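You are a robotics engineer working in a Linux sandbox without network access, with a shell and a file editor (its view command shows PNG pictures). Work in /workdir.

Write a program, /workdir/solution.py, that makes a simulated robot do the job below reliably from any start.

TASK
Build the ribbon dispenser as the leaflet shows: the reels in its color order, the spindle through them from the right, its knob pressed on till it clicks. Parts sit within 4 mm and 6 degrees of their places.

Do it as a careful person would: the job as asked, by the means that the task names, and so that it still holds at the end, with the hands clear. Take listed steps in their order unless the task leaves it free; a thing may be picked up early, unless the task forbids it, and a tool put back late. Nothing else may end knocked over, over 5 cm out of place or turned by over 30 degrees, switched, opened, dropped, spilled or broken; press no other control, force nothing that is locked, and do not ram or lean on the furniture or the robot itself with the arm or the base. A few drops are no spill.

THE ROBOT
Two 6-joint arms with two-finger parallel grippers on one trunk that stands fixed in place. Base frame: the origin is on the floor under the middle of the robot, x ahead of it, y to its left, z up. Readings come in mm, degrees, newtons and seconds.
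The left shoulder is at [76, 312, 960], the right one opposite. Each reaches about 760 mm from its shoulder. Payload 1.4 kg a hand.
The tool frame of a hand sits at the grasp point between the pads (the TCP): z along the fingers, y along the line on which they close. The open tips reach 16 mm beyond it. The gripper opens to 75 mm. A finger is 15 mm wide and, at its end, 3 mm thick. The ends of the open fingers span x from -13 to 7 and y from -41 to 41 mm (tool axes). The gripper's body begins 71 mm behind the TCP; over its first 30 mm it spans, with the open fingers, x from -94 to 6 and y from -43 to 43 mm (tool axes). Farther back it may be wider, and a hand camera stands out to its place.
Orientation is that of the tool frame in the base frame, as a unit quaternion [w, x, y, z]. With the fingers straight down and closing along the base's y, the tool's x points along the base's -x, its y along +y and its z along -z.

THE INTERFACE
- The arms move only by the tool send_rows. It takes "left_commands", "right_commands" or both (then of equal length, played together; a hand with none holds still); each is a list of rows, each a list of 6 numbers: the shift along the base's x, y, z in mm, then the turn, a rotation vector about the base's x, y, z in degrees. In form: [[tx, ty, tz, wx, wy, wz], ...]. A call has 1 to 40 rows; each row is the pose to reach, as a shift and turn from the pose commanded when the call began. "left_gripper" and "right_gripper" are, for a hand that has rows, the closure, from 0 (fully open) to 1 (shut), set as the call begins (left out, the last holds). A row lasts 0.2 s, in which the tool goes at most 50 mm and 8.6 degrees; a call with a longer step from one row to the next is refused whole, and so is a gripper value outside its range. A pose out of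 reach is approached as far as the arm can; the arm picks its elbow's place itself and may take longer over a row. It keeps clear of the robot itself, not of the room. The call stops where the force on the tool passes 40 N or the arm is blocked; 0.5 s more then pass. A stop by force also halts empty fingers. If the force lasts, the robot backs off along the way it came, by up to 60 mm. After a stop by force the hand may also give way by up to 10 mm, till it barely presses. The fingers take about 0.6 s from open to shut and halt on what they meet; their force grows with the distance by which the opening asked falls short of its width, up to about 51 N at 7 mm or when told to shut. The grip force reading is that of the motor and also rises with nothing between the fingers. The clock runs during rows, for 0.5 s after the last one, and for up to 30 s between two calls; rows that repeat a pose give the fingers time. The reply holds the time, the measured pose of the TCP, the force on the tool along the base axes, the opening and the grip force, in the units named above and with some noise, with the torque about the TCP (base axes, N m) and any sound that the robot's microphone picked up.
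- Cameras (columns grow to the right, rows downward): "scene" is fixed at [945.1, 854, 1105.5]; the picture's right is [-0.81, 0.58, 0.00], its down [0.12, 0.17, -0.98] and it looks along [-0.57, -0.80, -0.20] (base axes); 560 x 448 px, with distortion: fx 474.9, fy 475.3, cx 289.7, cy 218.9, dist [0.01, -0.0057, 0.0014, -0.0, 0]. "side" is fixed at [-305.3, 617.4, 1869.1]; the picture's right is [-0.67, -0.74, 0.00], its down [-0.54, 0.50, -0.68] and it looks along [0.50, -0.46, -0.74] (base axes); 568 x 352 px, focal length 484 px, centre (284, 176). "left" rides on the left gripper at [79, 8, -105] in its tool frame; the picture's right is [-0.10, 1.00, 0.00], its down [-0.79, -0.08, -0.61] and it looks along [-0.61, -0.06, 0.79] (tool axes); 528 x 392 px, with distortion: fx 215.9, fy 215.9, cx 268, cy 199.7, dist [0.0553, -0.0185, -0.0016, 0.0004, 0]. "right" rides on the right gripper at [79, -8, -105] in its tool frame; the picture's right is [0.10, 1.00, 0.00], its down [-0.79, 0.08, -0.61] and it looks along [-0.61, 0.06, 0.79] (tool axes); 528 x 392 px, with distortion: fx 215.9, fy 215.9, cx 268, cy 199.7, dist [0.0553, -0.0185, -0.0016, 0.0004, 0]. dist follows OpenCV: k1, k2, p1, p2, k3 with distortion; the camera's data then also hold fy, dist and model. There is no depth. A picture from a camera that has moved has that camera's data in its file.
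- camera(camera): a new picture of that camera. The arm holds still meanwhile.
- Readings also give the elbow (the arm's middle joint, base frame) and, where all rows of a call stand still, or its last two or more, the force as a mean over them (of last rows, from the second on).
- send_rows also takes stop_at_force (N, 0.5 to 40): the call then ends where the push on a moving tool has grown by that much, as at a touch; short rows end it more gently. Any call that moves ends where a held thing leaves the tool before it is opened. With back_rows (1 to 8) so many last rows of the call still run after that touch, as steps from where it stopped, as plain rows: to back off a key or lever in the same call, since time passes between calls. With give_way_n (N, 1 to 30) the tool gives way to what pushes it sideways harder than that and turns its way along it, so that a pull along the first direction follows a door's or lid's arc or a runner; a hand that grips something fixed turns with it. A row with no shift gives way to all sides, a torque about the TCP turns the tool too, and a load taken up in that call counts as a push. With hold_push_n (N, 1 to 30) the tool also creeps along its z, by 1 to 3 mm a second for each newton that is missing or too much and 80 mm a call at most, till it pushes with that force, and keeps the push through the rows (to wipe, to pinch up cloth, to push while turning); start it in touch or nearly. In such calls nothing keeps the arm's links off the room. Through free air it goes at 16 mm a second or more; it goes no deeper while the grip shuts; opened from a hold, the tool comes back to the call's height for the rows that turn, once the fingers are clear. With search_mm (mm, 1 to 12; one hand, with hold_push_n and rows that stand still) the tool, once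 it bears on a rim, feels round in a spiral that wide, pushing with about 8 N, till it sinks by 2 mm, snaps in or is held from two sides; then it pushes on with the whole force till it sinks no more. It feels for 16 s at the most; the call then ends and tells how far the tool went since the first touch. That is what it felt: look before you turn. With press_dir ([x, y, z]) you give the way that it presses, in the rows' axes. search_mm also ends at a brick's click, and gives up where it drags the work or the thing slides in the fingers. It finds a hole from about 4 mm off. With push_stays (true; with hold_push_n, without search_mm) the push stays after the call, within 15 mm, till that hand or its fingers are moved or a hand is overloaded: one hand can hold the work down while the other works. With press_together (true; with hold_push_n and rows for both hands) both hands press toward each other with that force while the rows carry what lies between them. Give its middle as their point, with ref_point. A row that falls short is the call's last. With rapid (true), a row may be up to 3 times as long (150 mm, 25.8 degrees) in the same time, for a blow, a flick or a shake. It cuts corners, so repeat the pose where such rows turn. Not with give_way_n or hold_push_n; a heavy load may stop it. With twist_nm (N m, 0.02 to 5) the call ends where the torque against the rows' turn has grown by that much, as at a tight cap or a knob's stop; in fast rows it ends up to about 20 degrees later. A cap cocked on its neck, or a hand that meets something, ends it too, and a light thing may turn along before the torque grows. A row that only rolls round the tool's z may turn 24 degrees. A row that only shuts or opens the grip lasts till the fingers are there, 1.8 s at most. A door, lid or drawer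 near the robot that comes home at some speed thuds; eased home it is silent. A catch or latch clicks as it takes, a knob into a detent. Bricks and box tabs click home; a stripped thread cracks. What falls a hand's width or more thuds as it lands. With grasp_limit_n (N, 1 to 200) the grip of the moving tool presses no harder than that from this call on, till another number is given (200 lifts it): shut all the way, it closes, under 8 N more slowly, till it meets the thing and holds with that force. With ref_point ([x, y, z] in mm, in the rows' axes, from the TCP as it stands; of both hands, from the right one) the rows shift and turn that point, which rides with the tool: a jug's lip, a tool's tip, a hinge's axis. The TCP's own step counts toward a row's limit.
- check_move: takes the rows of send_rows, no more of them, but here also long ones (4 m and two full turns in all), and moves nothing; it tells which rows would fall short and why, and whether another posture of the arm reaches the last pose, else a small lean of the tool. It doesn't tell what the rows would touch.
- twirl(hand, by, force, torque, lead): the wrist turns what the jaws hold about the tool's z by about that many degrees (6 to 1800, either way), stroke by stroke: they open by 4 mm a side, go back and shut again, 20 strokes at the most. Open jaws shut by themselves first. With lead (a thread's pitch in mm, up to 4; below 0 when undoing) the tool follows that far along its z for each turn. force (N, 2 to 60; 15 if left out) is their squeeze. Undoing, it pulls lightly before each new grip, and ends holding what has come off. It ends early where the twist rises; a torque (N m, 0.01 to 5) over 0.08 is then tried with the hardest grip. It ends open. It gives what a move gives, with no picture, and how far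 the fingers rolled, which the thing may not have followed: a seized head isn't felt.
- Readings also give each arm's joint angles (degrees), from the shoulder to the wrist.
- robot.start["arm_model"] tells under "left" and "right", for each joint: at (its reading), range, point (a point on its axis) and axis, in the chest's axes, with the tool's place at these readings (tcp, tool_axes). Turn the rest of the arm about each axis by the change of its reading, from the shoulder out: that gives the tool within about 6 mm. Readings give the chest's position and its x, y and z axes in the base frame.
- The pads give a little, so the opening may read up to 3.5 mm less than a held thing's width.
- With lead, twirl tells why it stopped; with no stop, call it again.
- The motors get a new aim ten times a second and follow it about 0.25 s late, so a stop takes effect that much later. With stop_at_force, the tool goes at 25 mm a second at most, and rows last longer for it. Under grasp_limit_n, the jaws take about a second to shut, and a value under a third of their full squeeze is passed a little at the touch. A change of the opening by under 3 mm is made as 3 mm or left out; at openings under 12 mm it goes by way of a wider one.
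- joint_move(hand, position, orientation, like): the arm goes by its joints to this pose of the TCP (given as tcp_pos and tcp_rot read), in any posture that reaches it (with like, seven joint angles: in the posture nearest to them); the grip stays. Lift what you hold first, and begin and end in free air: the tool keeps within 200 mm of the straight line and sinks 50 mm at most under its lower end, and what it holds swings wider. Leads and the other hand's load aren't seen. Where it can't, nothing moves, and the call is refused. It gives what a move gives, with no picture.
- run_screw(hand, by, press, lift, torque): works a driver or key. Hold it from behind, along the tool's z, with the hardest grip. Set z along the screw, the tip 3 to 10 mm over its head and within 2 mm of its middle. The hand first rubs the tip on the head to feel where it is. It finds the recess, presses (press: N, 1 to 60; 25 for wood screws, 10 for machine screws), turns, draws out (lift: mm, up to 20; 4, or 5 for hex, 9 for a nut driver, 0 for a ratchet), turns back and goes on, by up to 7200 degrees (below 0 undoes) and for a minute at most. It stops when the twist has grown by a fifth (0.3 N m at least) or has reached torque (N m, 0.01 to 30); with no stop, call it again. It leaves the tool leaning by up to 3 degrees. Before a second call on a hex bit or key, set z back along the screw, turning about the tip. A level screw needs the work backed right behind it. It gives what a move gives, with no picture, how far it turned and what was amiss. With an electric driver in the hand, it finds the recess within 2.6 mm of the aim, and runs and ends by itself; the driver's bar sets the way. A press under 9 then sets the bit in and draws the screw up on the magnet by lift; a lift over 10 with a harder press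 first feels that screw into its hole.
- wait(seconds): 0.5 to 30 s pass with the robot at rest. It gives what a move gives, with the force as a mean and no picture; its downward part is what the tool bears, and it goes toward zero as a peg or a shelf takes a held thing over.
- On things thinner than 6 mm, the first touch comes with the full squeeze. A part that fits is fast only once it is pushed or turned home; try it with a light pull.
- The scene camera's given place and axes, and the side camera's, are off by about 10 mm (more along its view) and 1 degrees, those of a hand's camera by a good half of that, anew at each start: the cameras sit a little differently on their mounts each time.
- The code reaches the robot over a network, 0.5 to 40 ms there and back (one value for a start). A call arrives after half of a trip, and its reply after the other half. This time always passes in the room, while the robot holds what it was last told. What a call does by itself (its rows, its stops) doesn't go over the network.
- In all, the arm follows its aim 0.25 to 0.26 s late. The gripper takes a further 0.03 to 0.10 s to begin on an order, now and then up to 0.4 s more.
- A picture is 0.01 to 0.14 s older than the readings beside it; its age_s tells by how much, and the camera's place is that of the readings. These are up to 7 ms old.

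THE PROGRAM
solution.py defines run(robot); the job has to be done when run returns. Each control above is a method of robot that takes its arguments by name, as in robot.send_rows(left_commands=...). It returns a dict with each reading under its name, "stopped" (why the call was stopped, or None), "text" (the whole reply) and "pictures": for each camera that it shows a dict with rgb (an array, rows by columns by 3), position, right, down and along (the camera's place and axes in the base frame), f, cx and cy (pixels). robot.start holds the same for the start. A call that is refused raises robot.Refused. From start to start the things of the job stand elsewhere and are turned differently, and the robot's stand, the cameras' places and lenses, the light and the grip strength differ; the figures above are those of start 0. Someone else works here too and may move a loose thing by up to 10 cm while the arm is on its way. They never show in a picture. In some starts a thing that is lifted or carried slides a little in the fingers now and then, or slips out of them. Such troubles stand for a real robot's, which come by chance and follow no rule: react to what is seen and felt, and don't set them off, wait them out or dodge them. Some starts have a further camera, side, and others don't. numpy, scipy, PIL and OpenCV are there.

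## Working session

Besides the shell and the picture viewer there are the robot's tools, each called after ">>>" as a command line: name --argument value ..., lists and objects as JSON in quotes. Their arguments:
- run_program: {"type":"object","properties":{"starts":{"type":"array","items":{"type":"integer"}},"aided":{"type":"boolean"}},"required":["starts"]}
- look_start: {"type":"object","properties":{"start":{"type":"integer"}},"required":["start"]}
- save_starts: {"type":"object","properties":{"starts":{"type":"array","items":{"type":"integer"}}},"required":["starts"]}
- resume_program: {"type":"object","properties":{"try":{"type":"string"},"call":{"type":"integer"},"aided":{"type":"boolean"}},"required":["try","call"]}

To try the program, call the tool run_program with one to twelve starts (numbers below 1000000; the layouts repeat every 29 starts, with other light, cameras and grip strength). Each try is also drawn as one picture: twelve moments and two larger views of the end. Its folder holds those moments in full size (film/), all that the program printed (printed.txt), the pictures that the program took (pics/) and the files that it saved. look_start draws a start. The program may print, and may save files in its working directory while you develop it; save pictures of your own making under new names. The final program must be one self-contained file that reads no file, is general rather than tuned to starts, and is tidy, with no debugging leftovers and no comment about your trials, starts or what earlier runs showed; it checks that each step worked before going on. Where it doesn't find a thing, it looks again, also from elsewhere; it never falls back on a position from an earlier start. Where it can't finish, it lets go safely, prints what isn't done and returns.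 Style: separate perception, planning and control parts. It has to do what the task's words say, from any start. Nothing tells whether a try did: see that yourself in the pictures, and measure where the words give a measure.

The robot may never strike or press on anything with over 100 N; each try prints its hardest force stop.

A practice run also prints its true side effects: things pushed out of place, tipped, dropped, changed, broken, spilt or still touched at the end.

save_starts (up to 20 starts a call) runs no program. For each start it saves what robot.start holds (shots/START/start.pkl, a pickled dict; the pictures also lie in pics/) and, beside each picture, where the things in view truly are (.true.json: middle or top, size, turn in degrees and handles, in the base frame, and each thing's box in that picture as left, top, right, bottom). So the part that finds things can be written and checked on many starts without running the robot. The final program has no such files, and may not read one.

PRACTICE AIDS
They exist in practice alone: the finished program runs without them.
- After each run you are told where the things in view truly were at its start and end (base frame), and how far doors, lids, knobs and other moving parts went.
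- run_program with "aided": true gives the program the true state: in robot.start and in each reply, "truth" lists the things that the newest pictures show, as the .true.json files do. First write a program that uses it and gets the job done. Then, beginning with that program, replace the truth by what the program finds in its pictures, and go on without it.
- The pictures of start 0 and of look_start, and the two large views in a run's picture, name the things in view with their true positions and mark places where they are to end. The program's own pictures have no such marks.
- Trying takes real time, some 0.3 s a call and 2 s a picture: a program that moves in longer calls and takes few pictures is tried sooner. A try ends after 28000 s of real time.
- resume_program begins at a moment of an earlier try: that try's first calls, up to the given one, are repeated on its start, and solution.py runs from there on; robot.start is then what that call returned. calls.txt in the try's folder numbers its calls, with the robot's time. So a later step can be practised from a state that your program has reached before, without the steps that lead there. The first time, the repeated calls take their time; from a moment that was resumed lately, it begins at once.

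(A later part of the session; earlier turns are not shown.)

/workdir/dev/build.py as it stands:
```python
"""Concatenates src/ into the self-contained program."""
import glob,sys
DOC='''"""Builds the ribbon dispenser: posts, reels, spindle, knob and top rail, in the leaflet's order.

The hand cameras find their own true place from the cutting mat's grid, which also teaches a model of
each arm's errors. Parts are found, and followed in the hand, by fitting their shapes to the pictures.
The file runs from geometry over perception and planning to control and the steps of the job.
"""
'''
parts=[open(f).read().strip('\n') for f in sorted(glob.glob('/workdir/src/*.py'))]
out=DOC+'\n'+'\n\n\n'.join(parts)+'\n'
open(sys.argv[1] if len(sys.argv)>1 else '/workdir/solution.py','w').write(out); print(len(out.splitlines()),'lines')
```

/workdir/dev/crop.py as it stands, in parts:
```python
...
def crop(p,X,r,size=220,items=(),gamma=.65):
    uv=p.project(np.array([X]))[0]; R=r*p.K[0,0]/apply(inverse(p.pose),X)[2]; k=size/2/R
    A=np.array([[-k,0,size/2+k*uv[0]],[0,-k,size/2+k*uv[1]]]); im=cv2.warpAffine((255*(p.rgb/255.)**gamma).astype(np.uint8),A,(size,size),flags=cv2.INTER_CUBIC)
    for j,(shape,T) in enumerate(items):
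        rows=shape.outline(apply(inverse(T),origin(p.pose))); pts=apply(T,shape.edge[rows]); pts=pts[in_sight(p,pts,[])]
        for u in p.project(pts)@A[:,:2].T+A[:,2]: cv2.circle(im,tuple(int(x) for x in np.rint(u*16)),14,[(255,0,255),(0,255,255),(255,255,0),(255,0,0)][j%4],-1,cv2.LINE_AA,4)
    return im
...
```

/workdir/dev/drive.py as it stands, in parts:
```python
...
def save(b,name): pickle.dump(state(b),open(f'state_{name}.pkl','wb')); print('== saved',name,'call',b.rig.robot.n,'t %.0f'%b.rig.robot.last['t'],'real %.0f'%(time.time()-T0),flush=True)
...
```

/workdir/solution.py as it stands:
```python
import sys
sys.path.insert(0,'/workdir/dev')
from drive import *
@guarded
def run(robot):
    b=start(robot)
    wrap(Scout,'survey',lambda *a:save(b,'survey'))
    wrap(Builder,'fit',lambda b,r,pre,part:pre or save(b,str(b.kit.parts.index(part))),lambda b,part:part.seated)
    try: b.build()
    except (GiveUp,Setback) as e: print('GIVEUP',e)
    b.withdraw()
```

>>> run_program --starts '[212,208]' --aided true

```text
start 212: the program ran to its end; ended at 1152 s after 606 calls; force stops 0; side effects: none; picture: runs/050_start212/film.png
truly, at the start (base frame, mm): dispenser base middle [555.0, -140.0, 771.0], turned -90.0 degrees; end post middle [605.0, 60.0, 799.0], turned -90.0 degrees; end post middle [605.0, 140.0, 799.0], turned -90.0 degrees; ribbon reel middle [546.0, -335.0, 760.0], turned 2.0 degrees; ribbon reel middle [472.0, 229.0, 760.0], turned -142.0 degrees; ribbon reel middle [563.0, -462.0, 760.0], turned -5.0 degrees; ribbon reel middle [378.0, 45.0, 760.0], turned -135.0 degrees; ribbon reel middle [510.0, 110.0, 760.0], turned -122.0 degrees; reel spindle middle [409.0, -146.0, 765.0], turned -180.0 degrees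; top rail middle [691.0, -482.0, 753.0], turned -107.0 degrees; spindle knob middle [406.0, -425.0, 759.0], turned 161.0 degrees; ribbon dispenser board middle [515.0, -140.0, 752.0], turned -90.0 degrees
truly, at the end (base frame, mm): dispenser base middle [555.0, -140.0, 771.0], turned -90.0 degrees; end post middle [555.0, -222.0, 805.0], turned -89.0 degrees; end post middle [555.0, -58.0, 805.0], turned -90.0 degrees; ribbon reel middle [555.0, -83.0, 802.0], turned -180.0 degrees; ribbon reel middle [555.0, -111.0, 803.0], turned -180.0 degrees; ribbon reel middle [555.0, -140.0, 802.0], turned 172.0 degrees; ribbon reel middle [555.0, -168.0, 802.0], turned -180.0 degrees; ribbon reel middle [555.0, -196.0, 802.0], turned 0.0 degrees; reel spindle middle [555.0, -144.0, 802.0], turned -180.0 degrees; top rail middle [556.0, -140.0, 849.0], turned -90.0 degrees; spindle knob middle [555.0, -41.0, 802.0], turned -180.0 degrees; ribbon dispenser board middle [515.0, -140.0, 752.0], turned -90.0 degrees
calls 606 pictures 148 real 778
seated: ['rig', 'lef', 'red', 'yel', 'blu', 'pin', 'gre', 'spi', 'kno', 'top']

start 208: the program ran to its end; ended at 1082 s after 587 calls; force stops 0; side effects: none; picture: runs/050_start208/film.png
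truly, at the start (base frame, mm): dispenser base middle [455.0, 10.0, 771.0], turned -90.0 degrees; end post middle [505.0, 210.0, 799.0], turned -90.0 degrees; end post middle [505.0, 290.0, 799.0], turned -90.0 degrees; ribbon reel middle [403.0, -187.0, 760.0], turned 33.0 degrees; ribbon reel middle [341.0, 388.0, 760.0], turned -65.0 degrees; ribbon reel middle [398.0, -378.0, 760.0], turned 34.0 degrees; ribbon reel middle [299.0, 225.0, 760.0], turned 7.0 degrees; ribbon reel middle [410.0, 260.0, 760.0], turned -122.0 degrees; reel spindle middle [309.0, 5.0, 765.0], turned -180.0 degrees; top rail middle [586.0, -310.0, 758.0], turned -172.0 degrees; spindle knob middle [278.0, -223.0, 759.0], turned -18.0 degrees; ribbon dispenser board middle [415.0, 10.0, 752.0], turned -90.0 degrees
truly, at the end (base frame, mm): dispenser base middle [455.0, 10.0, 771.0], turned -90.0 degrees; end post middle [455.0, -72.0, 805.0], turned -90.0 degrees; end post middle [455.0, 92.0, 805.0], turned -90.0 degrees; ribbon reel middle [455.0, 66.0, 802.0], turned 0.0 degrees; ribbon reel middle [455.0, 39.0, 802.0], turned -180.0 degrees; ribbon reel middle [455.0, 11.0, 802.0], turned -180.0 degrees; ribbon reel middle [455.0, -17.0, 802.0], turned 0.0 degrees; ribbon reel middle [455.0, -46.0, 802.0], turned 0.0 degrees; reel spindle middle [455.0, 7.0, 802.0], turned 0.0 degrees; top rail middle [456.0, 10.0, 849.0], turned -90.0 degrees; spindle knob middle [455.0, 109.0, 802.0], turned -180.0 degrees
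yellow reel: the yellow reel is 60 mm and 0 degrees from where it was
calls 587 pictures 139 real 766
seated: ['rig', 'lef', 'red', 'yel', 'blu', 'pin', 'gre', 'spi', 'kno', 'top']
```

```bash
cd /workdir && cp dev/solution_048.py solution.py; sed -n '/SEATED knob/,$p' runs/050_start212/full.txt | cut -c1-200; cat src/c_tkit.py
```

```text
[526] SEATED knob tips [-0.2 -0.6 -0.5] turn [0.7 -0.0 0.1] base [0.2 0.0 0.2]
== saved 8 call 526 t 974 real 686
   [536] top rail moved [7.9 -2.5 3.0 -7.2 -22.9 -0.5]
[536] RAKE right from [176.2 -342.4 2.9] at [170.2 -413.4 3.5] [-1.0 0.3 0.0] 70.0 to [160.4 -350.8 6.0] turn -49
   [554] top rail moved [-3.7 -0.7 -0.0 -0.0 0.0 -2.7]
[554] PLAN top rail: right w30 yaw21 tilt40 direct cost 3.3  0.2s
   [561] grasped, opening 28.8
   [570] measured tips [0.4 -1.9 43.8 0.0 -1.9 45.4] turn [-0.5 0.3 -0.2] base [-0.1 -0.1 -0.0]
   [573] aimed in 3, J2, hover 2.5 tips [0.0 -0.3 12.2 0.1 -0.3 11.8] turn [0.1 0.1 0.0] aside [0.0 0.0 0.0]
   [579] measured tips [-0.7 0.6 14.1 0.0 0.6 13.8] turn [0.1 0.1 0.3] base [0.1 0.0 -0.0]
   [583] aimed in 4, J2, hover 4.5 tips [0.3 0.3 11.9 0.5 0.3 12.1] turn [-0.1 -0.3 0.1] aside [0.0 0.0 0.0]
   [584] line -> tips [0.2 0.2 2.6 0.3 0.2 2.4] turn [0.1 0.1 0.0] F [1.9 0.0 -1.1]
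   [585] line -> tips [0.6 0.3 -0.3 0.7 0.3 -0.2] turn [-0.0 -0.1 0.0] F [1.9 -0.2 -0.7]
[590] SEATED top rail tips [0.4 -0.1 -0.7 0.7 -0.1 -0.1] turn [-0.2 0.0 0.1] base [0.2 0.1 0.1]
== saved 9 call 590 t 1113 real 761
   [598] knob hidden
[598] REVIEW 0.1/0.9/0.4 0.1/0.4/0.2 0.0/0.4/0.7 -0.1/0.5/0.7 0.0/0.5/0.7 -0.2/0.2/0.7 0.0/0.2/0.3 -0.9/0.7/0.0 -0.6/0.5/0.7 -0.1/0.8/0.1
calls 606 pictures 148 real 778
# ======================================================================================
# The kit, as the leaflet shows it. Round parts have z along their axis; the others have
# the axes that they end up with. Seats are given in the frame of the dispenser's base.
# ======================================================================================

SLOT_Y, PLATE_TOP, AXLE_HEIGHT, RAIL_HEIGHT, POCKET_PITCH = 82.0, 21.5, 53.5, 99.5, 28.0
HEAD_Y, KNOB_Y = -99.0, 99.0
REELS_FROM_LEFT = ("red", "yellow", "blue", "pink", "green")
ACROSS = turn(EX, -90)


def reel_shape(colour):
    def paint(points):
        radius = norm(points[:, :2])
        return np.where((abs(points[:, 2]) < 9.4) | (abs(radius - 19) < 5), colour, "grey")

    rings = [(circle(radius, 11 * s), s * EZ) for s in (1, -1) for radius in (8, 14, 24)]
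    flanges = [(lathe((28, 9.5 * s), (28, 11 * s), count=48), "grey") for s in (1, -1)]
    return Shape([(lathe((26.8, -9.5), (26.8, 9.5), count=48), colour)] + flanges, rings, paint=paint)


BASE = solid("wood", box([-40, 40], [-105, 105], [0, PLATE_TOP]), box([-32, 32], [-71.5, 71.5], [PLATE_TOP, 41.5]),
             marks=[(rectangle([-15.5, 15.5], [y - 6, y + 6], PLATE_TOP), EZ) for y in (SLOT_Y, -SLOT_Y)], skin_step=10)
POST = solid("wood", np.vstack([box([-25.5, 25.5], [-6, 6], [-32, 22.5]), box([-17, 17], [-6, 6], [40])]),
             box([-15, 15], [-5.5, 5.5], [-48, -32]), lathe((4, 40), (4, 48), (2.5, 52), count=16),
             marks=[(apply(ACROSS, circle(4.5, 6, 16)), EY), (apply(ACROSS, circle(5, -6, 16)), -EY)])
POST_SEATS = [pose([0, y, AXLE_HEIGHT]) for y in (-SLOT_Y, SLOT_Y)]
RAIL = solid("wood", box([-15, 15], [-100, 100], [-6, 6]),
             marks=[(circle(4.5, 6 * s, 16) + y * EY, s * EZ) for s in (1, -1) for y in (SLOT_Y, -SLOT_Y)])
KNOB = solid("brown", lathe((12, -10), (12, 8), (10, 10)), marks=[(circle(4, -10, 12), -EZ)], skin_step=4)
SPINDLE = Shape([(lathe((10, -10), (12, -8), (12, 10)), "brown"),
                 (lathe((4, 10), (4, 193), (2.5, 198.5), count=16), "grey")], skin_step=4)

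# The base with both posts standing in it.
FRAME = solid("wood", *BASE.pieces, *[apply(T, POST.pieces[k]) for T in POST_SEATS for k in (0, 2)],
              marks=[(apply(T, line), normal) for T in POST_SEATS for line, normal in POST.marks], skin_step=8)


def blocks(corners, places):
    return solid("wood", *[corners + [x, y, 0] for x, y in places], skin_step=20)


# What is fixed to the board: the holders of the posts, and the rests of the spindle and of the rail.
FIXTURES = [blocks(box([-22, 22], [-12, 12], [0, 15.5]), [(90, 200), (90, 280)]),
            blocks(box([-13, 13], [-6, 6], [0, 14]), [(-105.5, 40), (-105.5, -60)]),
            blocks(box([-22, 22], [-5, 5], [0, 8]), [(110, -240), (110, -340)])]
SPINDLE_ON_RESTS = shifted(ACROSS, [-105.5, -99.3, 16])
TABLE_TOP, TABLE_FRONT = -9.0, -190.0

# The room in which the leaflet stands, leaning back behind the mat.
LEAFLET = solid("grey", np.vstack([box([198, 420], [-275, 275], [TABLE_TOP]), box([290, 420], [-275, 275], [270])]),
                skin_step=200)

# A grasp is a pose of the tool in the part's frame. final tells whether it is fit for seating the part.
Grasp = namedtuple("Grasp", "tool width final cost")


def pinches(centres, closing, first, angles, depths, width, final):
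    """Grasps that close along one axis and come from several angles round it.

    centres are pairs of a point and its cost; depths are pairs of how far the fingertips pass that point and its cost.
    """
    grasps = []
    for (centre, far), angle, (depth, shallow), sign in itertools.product(centres, angles, depths, (1, -1)):
        axes = frame(apply(turn(closing, angle), first), sign * closing)
        grasps.append(Grasp(pose(centre - axes @ [0, 0, 16 - depth], axes), width, final, far + shallow))
    return grasps


def squared(in_hand, grasp):
    """A part's pose in the hand once the pads have centred it and lie on it."""
    closing, middle = grasp.tool[:3, 1], origin(grasp.tool)
    centre = apply(in_hand, middle)
    return pose(centre * [1, 0, 1], turn_onto(in_hand[:3, :3] @ closing, EY) @ in_hand[:3, :3]) @ pose(-middle)


class Kind:
    """What one sort of part is like.

    symmetries: its turns that change nothing.
    rests: the poses in which it lies or stands on a level top.
    squeeze: the hardest grip that it takes, in N.
    way_in: the direction, in the base's frame, in which it goes home.
    mouths: how far short of home it can be caught on a rim; lead: how far before the first of them its approach begins.
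    tips: its points that have to find their way; aim: by how many mm and degrees they may miss.
    """

    def __init__(self, shape, colour, symmetries, rests, grasps=(), squeeze=200, way_in=-EZ, mouths=(0,), lead=25,
                 tips=(), aim=None):
        self.shape, self.colour, self.symmetries, self.squeeze = shape, COLOURS.index(colour), symmetries, squeeze
        self.rests = np.array([shifted(T, -EZ * apply(T, shape.corners)[:, 2].min()) for T in rests])
        self.grasps, self.way_in, self.mouths, self.entry, self.lead = list(grasps), way_in, mouths, mouths[0], lead
        self.tips, self.aim = np.array(tips, float), aim
        self.round = len(symmetries) > 4

    def nearest(self, T, other):
        """Of the poses that look like T, the one turned least from the other."""
        if self.round:
            axes = np.array([T[:3, :3] @ flip[:3, 2] for flip in self.symmetries])
            axis = axes[np.argmax(axes @ other[:3, 2])]
            return pose(origin(T), turn_onto(other[:3, 2], axis) @ other[:3, :3])
        alike = T @ self.symmetries
        return alike[np.argmin(norm(difference(alike, other)[:, 3:]))]


UPRIGHT, ROUND = np.eye(4), turn(EZ, np.arange(0, 360, 15.0))
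FULL_CIRCLE = np.arange(-180, 180, 15.0)

BASE_KIND, FRAME_KIND = (Kind(shape, "wood", turn(EZ, np.array([0, 180.0])), [UPRIGHT]) for shape in (BASE, FRAME))
POST_KIND = Kind(
    POST, "wood", UPRIGHT[None], [UPRIGHT, turn(EX, 90), turn(EX, -90)],
    pinches([(18 * EZ, 0), (28 * EZ, 0.8)], EY, -EZ, np.arange(-90, 91, 10), [(18, 0)], 12, True)
    + pinches([(5 * EZ, 0.5)], EX, -EZ, FULL_CIRCLE, [(12, 0), (2.5, 1)], 52, False),
    mouths=(16,), lead=45, tips=[(-13, 0, -48), (13, 0, -48)], aim=((0.45, 0.4, 3.5), (2.5, 2.5, 3)))
REEL_GRASPS = (pinches([(0 * EZ, 0.3)], EY, -EZ, (0, 15, 30, 45, 55, 90), [(7, 0)], 56, False)
               + pinches([(21 * EX, 0)], EZ, -EX, [0], [(6, 0)], 22, True)[:1])
REEL_KINDS = {colour: Kind(
    reel_shape(colour), colour, np.concatenate([ROUND, ROUND @ turn(EX, 180)]), [UPRIGHT, turn(EX, 90)], REEL_GRASPS,
    squeeze=22, mouths=(19,), lead=45, tips=[(0, 0, 0)], aim=((1.5, 0.7, 3.5), (1.5, 20, 1.5)))
    for colour in REELS_FROM_LEFT}
SPINDLE_KIND = Kind(
    SPINDLE, "brown", ROUND, [turn(EX, 92.4)],
    pinches([(-2 * EZ, 0)], EY, EZ, np.arange(0, 121, 15), [(8, 0)], 24, True),
    way_in=EY, mouths=(187.5, 23.5), lead=18, tips=[(0, 0, 198.5)], aim=((0.9, 3.5, 0.9), (0.8, 20, 0.8)))
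KNOB_KIND = Kind(
    KNOB, "brown", ROUND, [UPRIGHT, turn(EX, 90), turn(EX, 180)],
    pinches([(0 * EZ, 0)], EY, -EZ, np.arange(0, 181, 15), [(6, 0), (3, 0.6)], 24, True)
    + pinches([(0 * EZ, 0.5)], EZ, EX, [0], [(7, 0)], 20, False),
    way_in=-EY, mouths=(11,), lead=20, tips=[(0, 0, -10)], aim=((0.6, 3.5, 0.6), (2.5, 20, 2.5)))
RAIL_KIND = Kind(
    RAIL, "wood", turn(EZ, np.array([0, 180.0])), [UPRIGHT],
    pinches([(y * EY, (y / 70) ** 2) for y in (0, 30, 60, 85)], EX, -EZ, np.arange(-80, 81, 10),
            [(4, 0), (1.5, 0.5), (-1, 1.5)], 30, True)
    + pinches([(y * EY, 1 + (y / 70) ** 2) for y in (0, 45)], EZ, EX, FULL_CIRCLE, [(4, 0)], 12, True),
    mouths=(12,), lead=35, tips=[(0, SLOT_Y, -6), (0, -SLOT_Y, -6)], aim=((0.9, 0.8, 3.5), (1.2, 2.5, 20)))


class Part:
    """A part of the kit: its seat, where it is over the board if that is known, and which arm holds it how."""

    def __init__(self, name, kind, seat=None):
        self.name, self.kind, self.shape, self.seat = name, kind, kind.shape, seat
        self.lies, self.seated, self.doubtful = None, False, False
        self.holder = self.in_hand = self.grasp = None
        self.setbacks_in_hand = 0

    @property
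    def pose(self):
        return self.holder.tool() @ self.in_hand if self.holder else self.lies


class Kit:
    """The base, and the other parts in the leaflet's order."""

    def __init__(self):
        self.base = Part("base", BASE_KIND)
        self.posts = [Part(f"{name} post", POST_KIND, seat) for name, seat in zip(("right", "left"), POST_SEATS)]
        pockets = shifted(ACROSS, [(0, k * POCKET_PITCH, AXLE_HEIGHT) for k in (2, 1, 0, -1, -2)])
        self.reels = [Part(f"{name} reel", REEL_KINDS[name], seat) for name, seat in zip(REELS_FROM_LEFT, pockets)]
        self.spindle = Part("spindle", SPINDLE_KIND, shifted(ACROSS, [0, HEAD_Y, AXLE_HEIGHT]))
        self.knob = Part("knob", KNOB_KIND, shifted(ACROSS, [0, KNOB_Y, AXLE_HEIGHT]))
        self.rail = Part("top rail", RAIL_KIND, pose(RAIL_HEIGHT * EZ))
        self.parts = self.posts + self.reels + [self.spindle, self.knob, self.rail]

    def home(self, part):
        return self.base.lies @ part.seat

    def way_in(self, part):
        return self.base.lies[:3, :3] @ part.kind.way_in

    def progress(self, part):
        """How far a part is short of home, how far its tips are beside its way in, and how far it is turned."""
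        home, way_in = part.kind.nearest(self.home(part), part.pose), self.way_in(part)
        miss = apply(home, part.kind.tips) - apply(part.pose, part.kind.tips)
        return (miss @ way_in).mean(), norm(np.cross(miss, way_in)).max(), norm(difference(home, part.pose)[3:])

    def guided(self, part):
        """Whether a part is some way into its seat."""
        short, aside, turned = self.progress(part)
        return -5 < short < part.kind.entry and aside < 6 and turned < 12

    def in_seat(self, part):
        short, aside, turned = self.progress(part)
        return abs(short) < 2.5 and aside < 3 and turned < 5

    def put(self, part, T):
        """Notes where a part lies. What is seated in the base goes with it."""
        if part is self.base and part.lies is not None:
            for other in self.parts:
                if other.seated and not other.holder:
                    other.lies = T @ inverse(part.lies) @ other.lies
        part.lies = T

    def things(self, *without):
        """The shapes and poses of all that is known to be there, but for some parts."""
        parts = [part for part in [self.base] + self.parts if part not in without and part.pose is not None]
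        return [(part.shape, part.pose) for part in parts] + [(shape, np.eye(4)) for shape in FIXTURES]
```

```bash
cd /workdir && python3 - <<'E'
from PIL import Image
r='runs/048_start212/pics/'
names=['613_right','619_right','640_right','648_right','669_right','673_right']
im=Image.new('RGB',(500*3,500*2))
for i,n in enumerate(names):
    im.paste(Image.open(r+n+'.png').crop((184,100,344,260)).resize((500,500),Image.LANCZOS),(i//2*500,i%2*500))
im.save('view/a.png')
E
ls runs/048_start212/film; grep -l "left the tool" runs/04[2-7]*/full.txt | wc -l; grep -H -B6 "left the tool" runs/04[2-7]*/full.txt | grep -E "PLAN|\] stopped" | cut -c1-170
```

```text
00_0s.png
01_40s.png
02_77s.png
03_147s.png
04_211s.png
05_312s.png
06_429s.png
07_601s.png
08_828s.png
09_973s.png
10_1147s.png
11_1286s.png
4
runs/042_start59/full.txt-[224] PLAN blue reel: right w56 yaw65 tilt0 air to left w22 at [-30.6 -30.4 171.5] cost 0.7  0.8s
runs/042_start59/full.txt:   [232] stopped in row 9 (right hand): the held thing left the tool; the commanded pose is now the measured one
runs/042_start61/full.txt-[299] PLAN green reel: left w56 yaw-18 tilt0 air to right w22 at [-79.1 -155.7 127.2] cost 0.7  1.2s
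runs/042_start61/full.txt-[324] PLAN green reel: right w22 yaw71 tilt59 direct cost 0.0  0.1s
runs/042_start61/full.txt:   [328] stopped in row 15 (right hand): the held thing left the tool; the commanded pose is now the measured one
runs/042_start63/full.txt-[884] PLAN top rail: right w30 yaw-59 tilt13 direct cost 1.3  0.5s
runs/042_start63/full.txt:   [895] stopped in row 8 (right hand): the held thing left the tool; the commanded pose is now the measured one
runs/042_start63/full.txt-[907] PLAN top rail: right w30 yaw8 tilt34 direct cost 0.0  0.4s
runs/044_start93/full.txt-[548] PLAN top rail: right w30 yaw-53 tilt26 direct cost 1.6  0.8s
runs/044_start93/full.txt:   [559] stopped in row 9 (right hand): the held thing left the tool; the commanded pose is now the measured one
```

View /workdir/view/a.png

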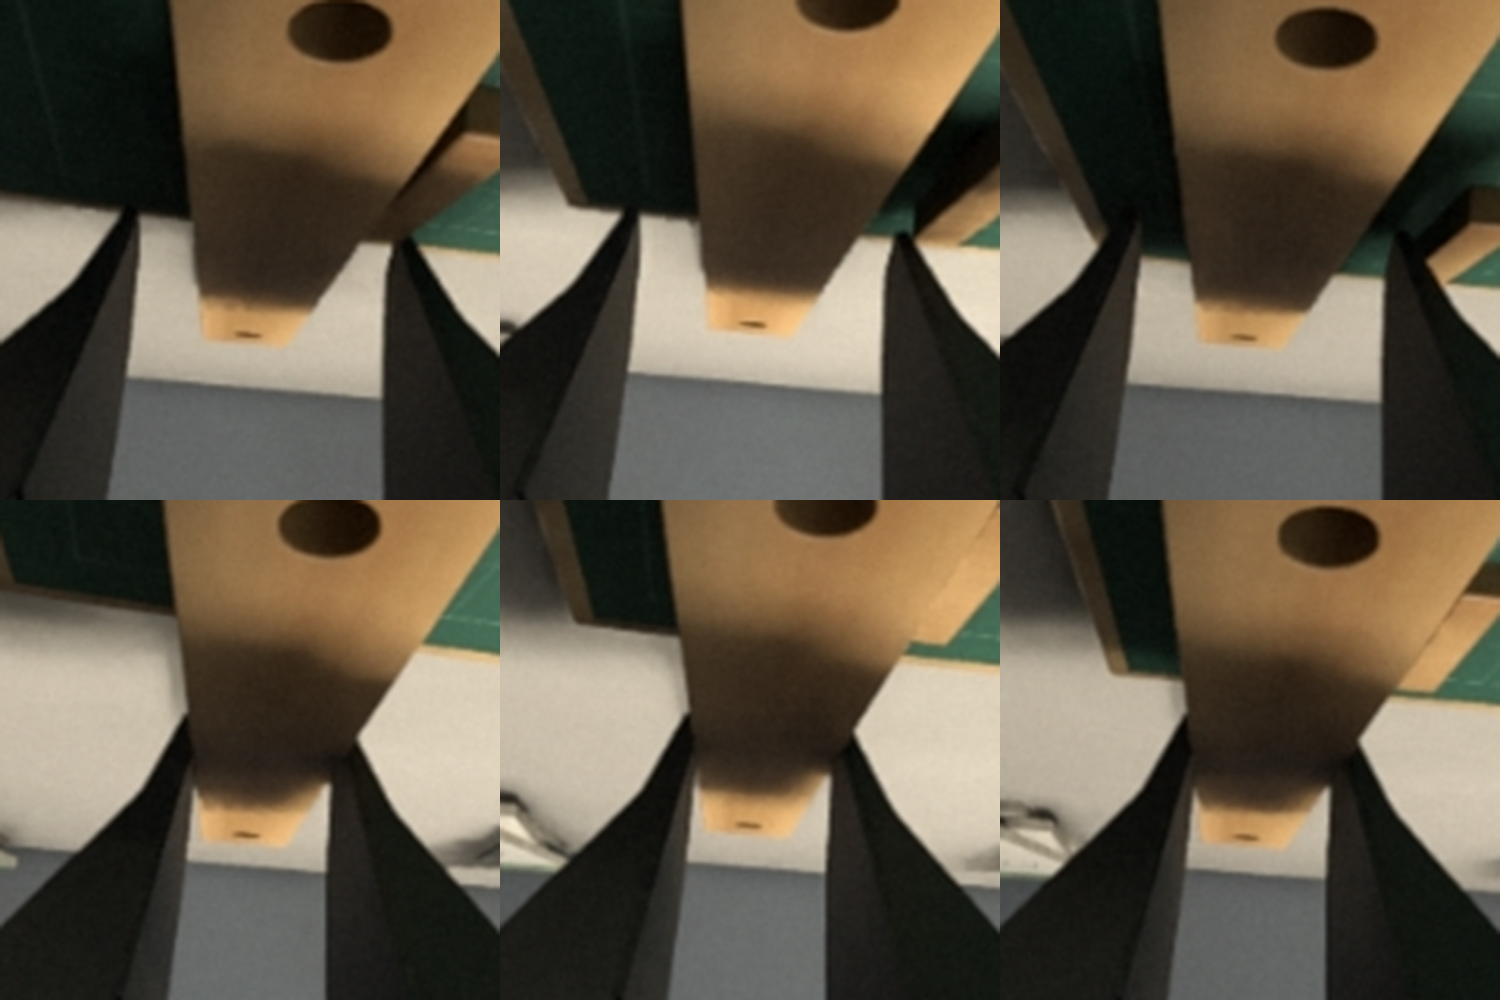

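```bash
cd /workdir && python3 dev/build.py && cmp solution.py dev/solution_048.py && echo same
```

```text
2863 lines
same
```

>>> run_program --starts '[213,214,215,216,217,218,219,220,221,222]'

```text
start 213: the program ran to its end; ended at 1135 s after 620 calls; force stops 0; side effects: none; picture: runs/051_start213/film.png
truly, at the start (base frame, mm): dispenser base middle [498.0, -133.0, 771.0], turned -90.0 degrees; end post middle [548.0, 67.0, 799.0], turned -90.0 degrees; end post middle [548.0, 147.0, 799.0], turned -90.0 degrees; ribbon reel middle [488.0, -318.0, 760.0], turned 82.0 degrees; ribbon reel middle [426.0, 266.0, 760.0], turned 103.0 degrees; ribbon reel middle [473.0, -437.0, 760.0], turned 158.0 degrees; ribbon reel middle [343.0, 100.0, 760.0], turned -169.0 degrees; ribbon reel middle [453.0, 117.0, 760.0], turned -122.0 degrees; reel spindle middle [352.0, -138.0, 765.0], turned 180.0 degrees; top rail middle [617.0, -449.0, 756.0], turned 133.0 degrees; spindle knob middle [390.0, -340.0, 759.0], turned -74.0 degrees; ribbon dispenser board middle [458.0, -133.0, 752.0], turned -90.0 degrees
truly, at the end (base frame, mm): dispenser base middle [498.0, -133.0, 771.0], turned -90.0 degrees; end post middle [497.0, -215.0, 805.0], turned -90.0 degrees; end post middle [498.0, -51.0, 805.0], turned -90.0 degrees; ribbon reel middle [498.0, -77.0, 802.0], turned 180.0 degrees; ribbon reel middle [498.0, -104.0, 802.0], turned 180.0 degrees; ribbon reel middle [498.0, -133.0, 802.0], turned 179.0 degrees; ribbon reel middle [498.0, -160.0, 802.0], turned 0.0 degrees; ribbon reel middle [498.0, -190.0, 802.0], turned 0.0 degrees; reel spindle middle [497.0, -136.0, 802.0], turned 180.0 degrees; top rail middle [498.0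, -133.0, 849.0], turned -90.0 degrees; spindle knob middle [498.0, -34.0, 802.0], turned 0.0 degrees; ribbon dispenser board middle [458.0, -133.0, 752.0], turned -90.0 degrees
The ribbon dispenser is built.

start 214: the program ran to its end; ended at 996 s after 535 calls; force stops 0; side effects: none; picture: runs/051_start214/film.png
truly, at the start (base frame, mm): dispenser base middle [448.0, -42.0, 771.0], turned -89.0 degrees; end post middle [496.0, 158.0, 799.0], turned -89.0 degrees; end post middle [495.0, 238.0, 799.0], turned -89.0 degrees; ribbon reel middle [385.0, -267.0, 760.0], turned 166.0 degrees; ribbon reel middle [332.0, 292.0, 760.0], turned -176.0 degrees; ribbon reel middle [337.0, -378.0, 760.0], turned 164.0 degrees; ribbon reel middle [287.0, 152.0, 760.0], turned -160.0 degrees; ribbon reel middle [400.0, 207.0, 760.0], turned -121.0 degrees; reel spindle middle [302.0, -49.0, 765.0], turned -179.0 degrees; top rail middle [547.0, -353.0, 755.0], turned 2.0 degrees; spindle knob middle [300.0, -266.0, 759.0], turned -103.0 degrees; ribbon dispenser board middle [408.0, -43.0, 752.0], turned -89.0 degrees
truly, at the end (base frame, mm): dispenser base middle [448.0, -42.0, 771.0], turned -89.0 degrees; end post middle [449.0, -124.0, 805.0], turned -90.0 degrees; end post middle [447.0, 40.0, 805.0], turned -89.0 degrees; ribbon reel middle [447.0, 15.0, 802.0], turned 1.0 degrees; ribbon reel middle [447.0, -14.0, 802.0], turned 173.0 degrees; ribbon reel middle [448.0, -42.0, 802.0], turned 1.0 degrees; ribbon reel middle [448.0, -70.0, 802.0], turned 1.0 degrees; ribbon reel middle [448.0, -98.0, 802.0], turned -179.0 degrees; reel spindle middle [448.0, -46.0, 802.0], turned -179.0 degrees; top rail middle [447.0, -42.0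, 849.0], turned 91.0 degrees; spindle knob middle [446.0, 57.0, 802.0], turned 1.0 degrees
The ribbon dispenser is built.

start 215: the program ran to its end; ended at 1065 s after 559 calls; force stops 0; side effects: none; picture: runs/051_start215/film.png
truly, at the start (base frame, mm): dispenser base middle [505.0, -90.0, 771.0], turned -90.0 degrees; end post middle [555.0, 110.0, 799.0], turned -90.0 degrees; end post middle [555.0, 190.0, 799.0], turned -90.0 degrees; ribbon reel middle [530.0, -277.0, 760.0], turned -169.0 degrees; ribbon reel middle [375.0, 270.0, 760.0], turned 176.0 degrees; ribbon reel middle [457.0, -371.0, 760.0], turned 66.0 degrees; ribbon reel middle [324.0, 73.0, 760.0], turned -12.0 degrees; ribbon reel middle [460.0, 160.0, 760.0], turned -122.0 degrees; reel spindle middle [359.0, -95.0, 765.0], turned -180.0 degrees; top rail middle [639.0, -369.0, 756.0], turned -17.0 degrees; spindle knob middle [357.0, -305.0, 759.0], turned -168.0 degrees; ribbon dispenser board middle [465.0, -90.0, 752.0], turned -90.0 degrees
truly, at the end (base frame, mm): dispenser base middle [505.0, -90.0, 771.0], turned -90.0 degrees; end post middle [505.0, -172.0, 805.0], turned -90.0 degrees; end post middle [505.0, -8.0, 805.0], turned -90.0 degrees; ribbon reel middle [505.0, -33.0, 802.0], turned -180.0 degrees; ribbon reel middle [505.0, -61.0, 802.0], turned -180.0 degrees; ribbon reel middle [505.0, -89.0, 802.0], turned -180.0 degrees; ribbon reel middle [505.0, -117.0, 802.0], turned -180.0 degrees; ribbon reel middle [505.0, -145.0, 802.0], turned -180.0 degrees; reel spindle middle [505.0, -93.0, 802.0], turned -180.0 degrees; top rail middle [505.0, -90.0, 849.0], turned 90.0 degrees; spindle knob middle [505.0, 9.0, 802.0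], turned -180.0 degrees; ribbon dispenser board middle [465.0, -90.0, 752.0], turned -90.0 degrees
The ribbon dispenser is built.

start 216: the program ran to its end; ended at 1149 s after 608 calls; force stops 0; side effects: none; picture: runs/051_start216/film.png
truly, at the start (base frame, mm): dispenser base middle [605.0, -40.0, 771.0], turned -90.0 degrees; end post middle [655.0, 160.0, 799.0], turned -90.0 degrees; end post middle [655.0, 240.0, 799.0], turned -90.0 degrees; ribbon reel middle [565.0, -260.0, 760.0], turned 90.0 degrees; ribbon reel middle [501.0, 351.0, 760.0], turned 30.0 degrees; ribbon reel middle [523.0, -400.0, 760.0], turned 162.0 degrees; ribbon reel middle [475.0, 160.0, 760.0], turned -159.0 degrees; ribbon reel middle [578.0, 196.0, 760.0], turned 72.0 degrees; reel spindle middle [459.0, -46.0, 765.0], turned -180.0 degrees; top rail middle [640.0, -302.0, 760.0], turned 82.0 degrees; spindle knob middle [496.0, -276.0, 759.0], turned 60.0 degrees
truly, at the end (base frame, mm): dispenser base middle [605.0, -40.0, 771.0], turned -90.0 degrees; end post middle [605.0, -122.0, 805.0], turned -90.0 degrees; end post middle [605.0, 42.0, 805.0], turned -90.0 degrees; ribbon reel middle [605.0, 16.0, 802.0], turned -1.0 degrees; ribbon reel middle [605.0, -11.0, 802.0], turned 0.0 degrees; ribbon reel middle [605.0, -40.0, 802.0], turned 180.0 degrees; ribbon reel middle [605.0, -68.0, 802.0], turned 174.0 degrees; ribbon reel middle [605.0, -96.0, 802.0], turned 0.0 degrees; reel spindle middle [605.0, -44.0, 802.0], turned 180.0 degrees; top rail middle [605.0, -40.0, 849.0], turned -90.0 degrees; spindle knob middle [605.0, 59.0, 802.0], turned 180.0 degrees
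The ribbon dispenser is built.

start 217: the program ran to its end; ended at 1145 s after 610 calls; force stops 0; side effects: none; picture: runs/051_start217/film.png
truly, at the start (base frame, mm): dispenser base middle [553.0, 22.0, 771.0], turned -89.0 degrees; end post middle [601.0, 222.0, 799.0], turned -89.0 degrees; end post middle [600.0, 302.0, 799.0], turned -89.0 degrees; ribbon reel middle [495.0, -221.0, 760.0], turned 0.0 degrees; ribbon reel middle [469.0, 367.0, 760.0], turned 153.0 degrees; ribbon reel middle [537.0, -305.0, 760.0], turned 10.0 degrees; ribbon reel middle [421.0, 221.0, 760.0], turned -158.0 degrees; ribbon reel middle [524.0, 276.0, 760.0], turned 6.0 degrees; reel spindle middle [407.0, 15.0, 765.0], turned -179.0 degrees; top rail middle [687.0, -310.0, 758.0], turned -153.0 degrees; spindle knob middle [359.0, -255.0, 759.0], turned 114.0 degrees
truly, at the end (base frame, mm): dispenser base middle [553.0, 22.0, 771.0], turned -90.0 degrees; end post middle [553.0, -60.0, 805.0], turned -90.0 degrees; end post middle [552.0, 104.0, 805.0], turned -90.0 degrees; ribbon reel middle [552.0, 78.0, 802.0], turned 0.0 degrees; ribbon reel middle [553.0, 51.0, 802.0], turned -180.0 degrees; ribbon reel middle [553.0, 22.0, 802.0], turned 0.0 degrees; ribbon reel middle [553.0, -5.0, 802.0], turned 0.0 degrees; ribbon reel middle [553.0, -33.0, 802.0], turned 0.0 degrees; reel spindle middle [553.0, 18.0, 802.0], turned -179.0 degrees; top rail middle [553.0, 22.0, 849.0], turned -90.0 degrees; spindle knob middle [552.0, 120.0, 802.0], turned -180.0 degrees
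right post: the right post can't be seated as it is held
The ribbon dispenser is built.

start 218: the program ran to its end; ended at 1166 s after 615 calls; force stops 0; side effects: none; picture: runs/051_start218/film.png
truly, at the start (base frame, mm): dispenser base middle [505.0, -40.0, 771.0], turned -90.0 degrees; end post middle [555.0, 160.0, 799.0], turned -90.0 degrees; end post middle [555.0, 240.0, 799.0], turned -90.0 degrees; ribbon reel middle [443.0, -250.0, 760.0], turned -145.0 degrees; ribbon reel middle [375.0, 260.0, 760.0], turned 127.0 degrees; ribbon reel middle [395.0, -430.0, 760.0], turned 127.0 degrees; ribbon reel middle [329.0, 165.0, 760.0], turned -83.0 degrees; ribbon reel middle [460.0, 210.0, 760.0], turned -122.0 degrees; reel spindle middle [359.0, -45.0, 765.0], turned -180.0 degrees; top rail middle [581.0, -360.0, 762.0], turned -54.0 degrees; spindle knob middle [294.0, -310.0, 755.0], turned 32.0 degrees
truly, at the end (base frame, mm): dispenser base middle [505.0, -40.0, 771.0], turned -90.0 degrees; end post middle [505.0, -122.0, 805.0], turned -90.0 degrees; end post middle [505.0, 42.0, 805.0], turned -90.0 degrees; ribbon reel middle [505.0, 17.0, 802.0], turned -180.0 degrees; ribbon reel middle [505.0, -11.0, 802.0], turned -180.0 degrees; ribbon reel middle [505.0, -39.0, 802.0], turned -180.0 degrees; ribbon reel middle [505.0, -67.0, 802.0], turned -180.0 degrees; ribbon reel middle [505.0, -95.0, 802.0], turned -180.0 degrees; reel spindle middle [505.0, -44.0, 802.0], turned -180.0 degrees; top rail middle [505.0, -40.0, 849.0], turned 90.0 degrees; spindle knob middle [505.0, 59.0, 802.0], turned -180.0 degrees
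knob: the knob is 18 mm and 90 degrees from where it was
knob: the knob is 1 mm and 13 degrees from where it was
The ribbon dispenser is built.

start 219: the program ran to its end; ended at 1050 s after 563 calls; force stops 0; side effects: none; picture: runs/051_start219/film.png
truly, at the start (base frame, mm): dispenser base middle [455.0, 10.0, 771.0], turned -90.0 degrees; end post middle [505.0, 210.0, 799.0], turned -90.0 degrees; end post middle [505.0, 290.0, 799.0], turned -90.0 degrees; ribbon reel middle [435.0, -202.0, 760.0], turned -82.0 degrees; ribbon reel middle [341.0, 356.0, 760.0], turned -91.0 degrees; ribbon reel middle [482.0, -371.0, 760.0], turned 139.0 degrees; ribbon reel middle [370.0, 170.0, 760.0], turned -59.0 degrees; ribbon reel middle [403.0, 279.0, 760.0], turned 16.0 degrees; reel spindle middle [309.0, 5.0, 765.0], turned -180.0 degrees; top rail middle [563.0, -159.0, 755.0], turned 96.0 degrees; spindle knob middle [358.0, -242.0, 759.0], turned 158.0 degrees; ribbon dispenser board middle [415.0, 10.0, 752.0], turned -90.0 degrees
truly, at the end (base frame, mm): dispenser base middle [455.0, 10.0, 771.0], turned -90.0 degrees; end post middle [455.0, -71.0, 805.0], turned -90.0 degrees; end post middle [455.0, 93.0, 805.0], turned -90.0 degrees; ribbon reel middle [455.0, 67.0, 802.0], turned -180.0 degrees; ribbon reel middle [455.0, 39.0, 802.0], turned -180.0 degrees; ribbon reel middle [455.0, 11.0, 802.0], turned -180.0 degrees; ribbon reel middle [455.0, -17.0, 802.0], turned -180.0 degrees; ribbon reel middle [455.0, -46.0, 802.0], turned -180.0 degrees; reel spindle middle [455.0, 7.0, 802.0], turned -180.0 degrees; top rail middle [455.0, 11.0, 849.0], turned 90.0 degrees; spindle knob middle [455.0, 109.0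, 802.0], turned 180.0 degrees
yellow reel: no clear way is found for the right arm
The ribbon dispenser is built.

start 220: the program ran to its end; ended at 1235 s after 630 calls; force stops 0; side effects: none; picture: runs/051_start220/film.png
truly, at the start (base frame, mm): dispenser base middle [555.0, -90.0, 771.0], turned -90.0 degrees; end post middle [605.0, 110.0, 799.0], turned -90.0 degrees; end post middle [605.0, 190.0, 799.0], turned -90.0 degrees; ribbon reel middle [540.0, -264.0, 760.0], turned 176.0 degrees; ribbon reel middle [444.0, 255.0, 760.0], turned -8.0 degrees; ribbon reel middle [545.0, -422.0, 760.0], turned -158.0 degrees; ribbon reel middle [379.0, 107.0, 760.0], turned 99.0 degrees; ribbon reel middle [510.0, 160.0, 760.0], turned -122.0 degrees; reel spindle middle [409.0, -95.0, 765.0], turned -180.0 degrees; top rail middle [637.0, -418.0, 763.0], turned -80.0 degrees; spindle knob middle [426.0, -306.0, 759.0], turned -134.0 degrees
truly, at the end (base frame, mm): dispenser base middle [555.0, -90.0, 771.0], turned -90.0 degrees; end post middle [555.0, -171.0, 805.0], turned -90.0 degrees; end post middle [555.0, -8.0, 805.0], turned -90.0 degrees; ribbon reel middle [555.0, -33.0, 802.0], turned 0.0 degrees; ribbon reel middle [555.0, -62.0, 802.0], turned -2.0 degrees; ribbon reel middle [555.0, -90.0, 802.0], turned -180.0 degrees; ribbon reel middle [555.0, -117.0, 802.0], turned -180.0 degrees; ribbon reel middle [555.0, -145.0, 802.0], turned 0.0 degrees; reel spindle middle [555.0, -93.0, 802.0], turned -180.0 degrees; top rail middle [555.0, -89.0, 849.0], turned 90.0 degrees; spindle knob middle [555.0, 9.0, 802.0], turned 0.0 degrees
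knob: the knob is 15 mm and 90 degrees from where it was
The ribbon dispenser is built.

start 221: the program ran to its end; ended at 1245 s after 638 calls; force stops 0; side effects: none; picture: runs/051_start221/film.png
truly, at the start (base frame, mm): dispenser base middle [555.0, -90.0, 771.0], turned -90.0 degrees; end post middle [605.0, 110.0, 799.0], turned -90.0 degrees; end post middle [605.0, 190.0, 799.0], turned -90.0 degrees; ribbon reel middle [478.0, -277.0, 760.0], turned -169.0 degrees; ribbon reel middle [455.0, 306.0, 760.0], turned 95.0 degrees; ribbon reel middle [455.0, -472.0, 760.0], turned 4.0 degrees; ribbon reel middle [367.0, 145.0, 760.0], turned 8.0 degrees; ribbon reel middle [508.0, 176.0, 760.0], turned 100.0 degrees; reel spindle middle [409.0, -95.0, 765.0], turned -180.0 degrees; top rail middle [673.0, -353.0, 755.0], turned 89.0 degrees; spindle knob middle [359.0, -302.0, 759.0], turned -31.0 degrees; ribbon dispenser board middle [515.0, -90.0, 752.0], turned -90.0 degrees
truly, at the end (base frame, mm): dispenser base middle [555.0, -90.0, 771.0], turned -90.0 degrees; end post middle [555.0, -172.0, 805.0], turned -90.0 degrees; end post middle [555.0, -8.0, 805.0], turned -90.0 degrees; ribbon reel middle [555.0, -33.0, 802.0], turned -180.0 degrees; ribbon reel middle [555.0, -62.0, 802.0], turned 0.0 degrees; ribbon reel middle [555.0, -89.0, 802.0], turned 0.0 degrees; ribbon reel middle [555.0, -117.0, 802.0], turned -180.0 degrees; ribbon reel middle [555.0, -147.0, 802.0], turned -180.0 degrees; reel spindle middle [555.0, -93.0, 802.0], turned -180.0 degrees; top rail middle [555.0, -90.0, 849.0], turned -90.0 degrees; spindle knob middle [555.0, 9.0, 802.0], turned 0.0 degrees
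green reel: the green reel is 97 mm and 0 degrees from where it was
The ribbon dispenser is built.

start 222: the program ran to its end; ended at 1037 s after 557 calls; force stops 0; side effects: none; picture: runs/051_start222/film.png
truly, at the start (base frame, mm): dispenser base middle [555.0, -40.0, 771.0], turned -90.0 degrees; end post middle [605.0, 160.0, 799.0], turned -90.0 degrees; end post middle [605.0, 240.0, 799.0], turned -90.0 degrees; ribbon reel middle [519.0, -270.0, 760.0], turned -53.0 degrees; ribbon reel middle [419.0, 314.0, 760.0], turned -78.0 degrees; ribbon reel middle [527.0, -371.0, 760.0], turned 81.0 degrees; ribbon reel middle [474.0, 121.0, 760.0], turned 65.0 degrees; ribbon reel middle [510.0, 210.0, 760.0], turned -122.0 degrees; reel spindle middle [409.0, -46.0, 765.0], turned -180.0 degrees; top rail middle [718.0, -296.0, 756.0], turned 172.0 degrees; spindle knob middle [375.0, -289.0, 759.0], turned -160.0 degrees
truly, at the end (base frame, mm): dispenser base middle [555.0, -40.0, 771.0], turned -90.0 degrees; end post middle [555.0, -122.0, 805.0], turned -90.0 degrees; end post middle [555.0, 42.0, 805.0], turned -90.0 degrees; ribbon reel middle [555.0, 17.0, 802.0], turned 0.0 degrees; ribbon reel middle [555.0, -12.0, 802.0], turned 0.0 degrees; ribbon reel middle [555.0, -40.0, 802.0], turned 0.0 degrees; ribbon reel middle [555.0, -67.0, 802.0], turned 0.0 degrees; ribbon reel middle [555.0, -96.0, 802.0], turned 178.0 degrees; reel spindle middle [555.0, -44.0, 802.0], turned -180.0 degrees; top rail middle [556.0, -41.0, 849.0], turned -90.0 degrees; spindle knob middle [555.0, 59.0, 802.0], turned 0.0 degrees
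The ribbon dispenser is built.
```

```bash
cd /workdir && python3 - <<'E'
from PIL import Image
import os
im=Image.new('RGB',(528*3,392*2))
for j,s in enumerate((214,216)):
    r=f'runs/051_start{s}/pics/'
    L=sorted([f for f in os.listdir(r) if f.endswith('png')],key=lambda f:int(f.split('_')[0]))
    print(L[-30:])
    for i,n in enumerate(L[-3:]):
        im.paste(Image.open(r+n),(i*528,j*392))
im.save('view/a.png')
E
```

```text
['455_left.png', '460_right.png', '464_right.png', '472_left.png', '474_left.png', '478_left.png', '485_left.png', '486_right.png', '487_right.png', '493_left.png', '494_right.png', '498_right.png', '500_right.png', '506_left.png', '521_left.png', '522_right.png', '529_right.png', '532_right.png', '536_right.png', '538_right.png', '542_right.png', '549_right.png', '550_left.png', '553_left.png', '557_right.png', '558_left.png', '566_right.png', '567_left.png', '574_right.png', '578_right.png']
['524_left.png', '528_left.png', '535_left.png', '536_right.png', '537_right.png', '543_left.png', '544_right.png', '548_right.png', '550_right.png', '556_left.png', '571_left.png', '572_right.png', '578_right.png', '581_right.png', '585_right.png', '587_right.png', '593_right.png', '597_right.png', '601_left.png', '603_left.png', '613_left.png', '622_left.png', '623_right.png', '628_right.png', '632_left.png', '633_right.png', '641_left.png', '642_right.png', '645_right.png', '652_right.png']
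```

View /workdir/view/a.png

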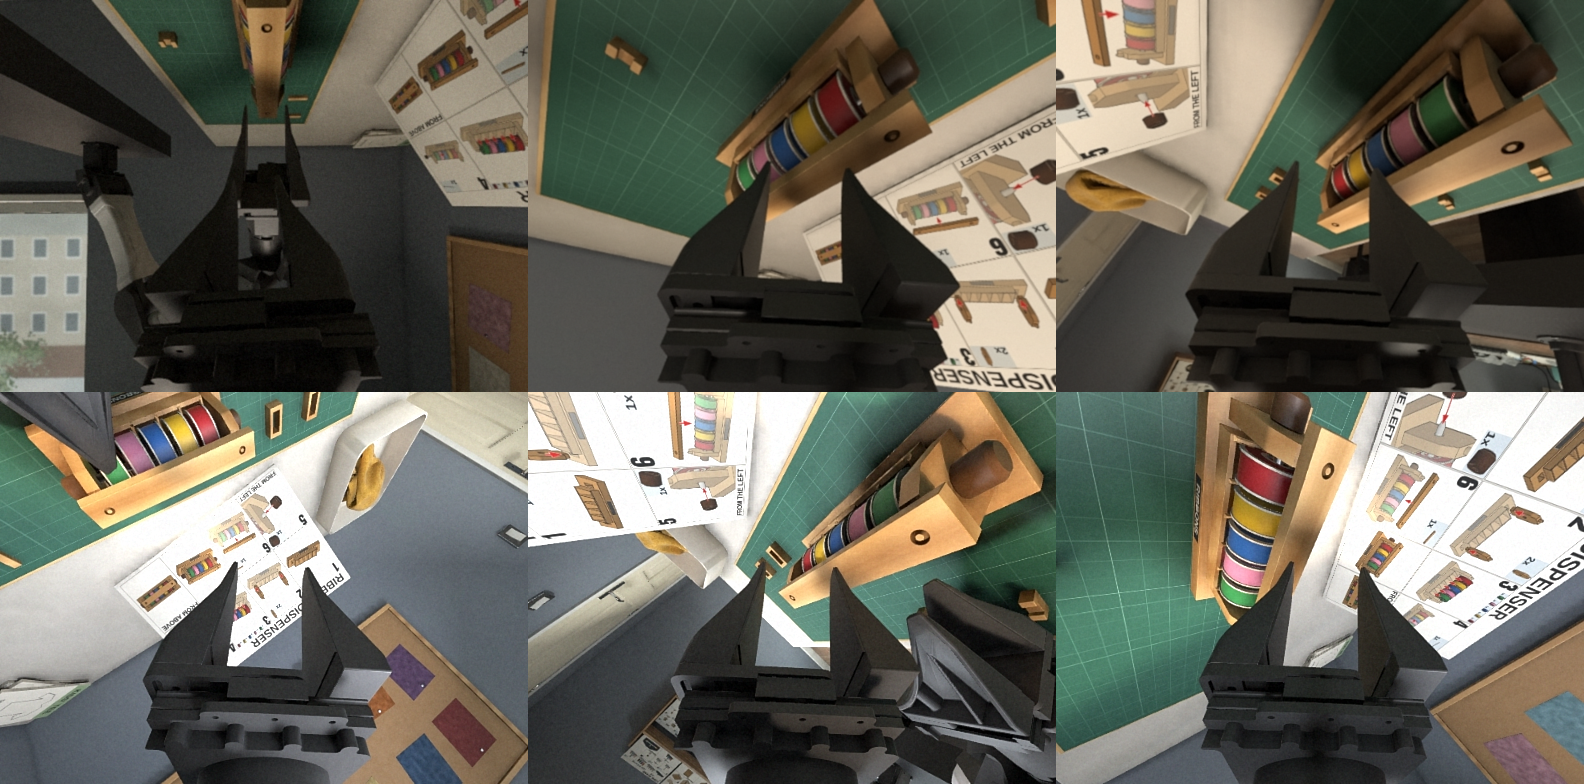

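```bash
cd /workdir && python3 - <<'E'
from PIL import Image, ImageDraw
import os
im=Image.new('RGB',(264*6,196*6))
k=0
for s,lo,hi in ((214,380,540),(216,430,600)):
    r=f'runs/051_start{s}/pics/'
    L=sorted([f for f in os.listdir(r) if f.endswith('png') and lo<int(f.split('_')[0])<hi],key=lambda f:int(f.split('_')[0]))
    L=L[::2][:18]
    for i,n in enumerate(L):
        t=Image.open(r+n).convert('RGB').resize((264,196)); ImageDraw.Draw(t).text((3,183),f'{s} {n}',fill=(255,255,0))
        im.paste(t,((k+i)%6*264,(k+i)//6*196))
    k+=18
im.save('view/a.png')
E
```

```text
(no output)
```

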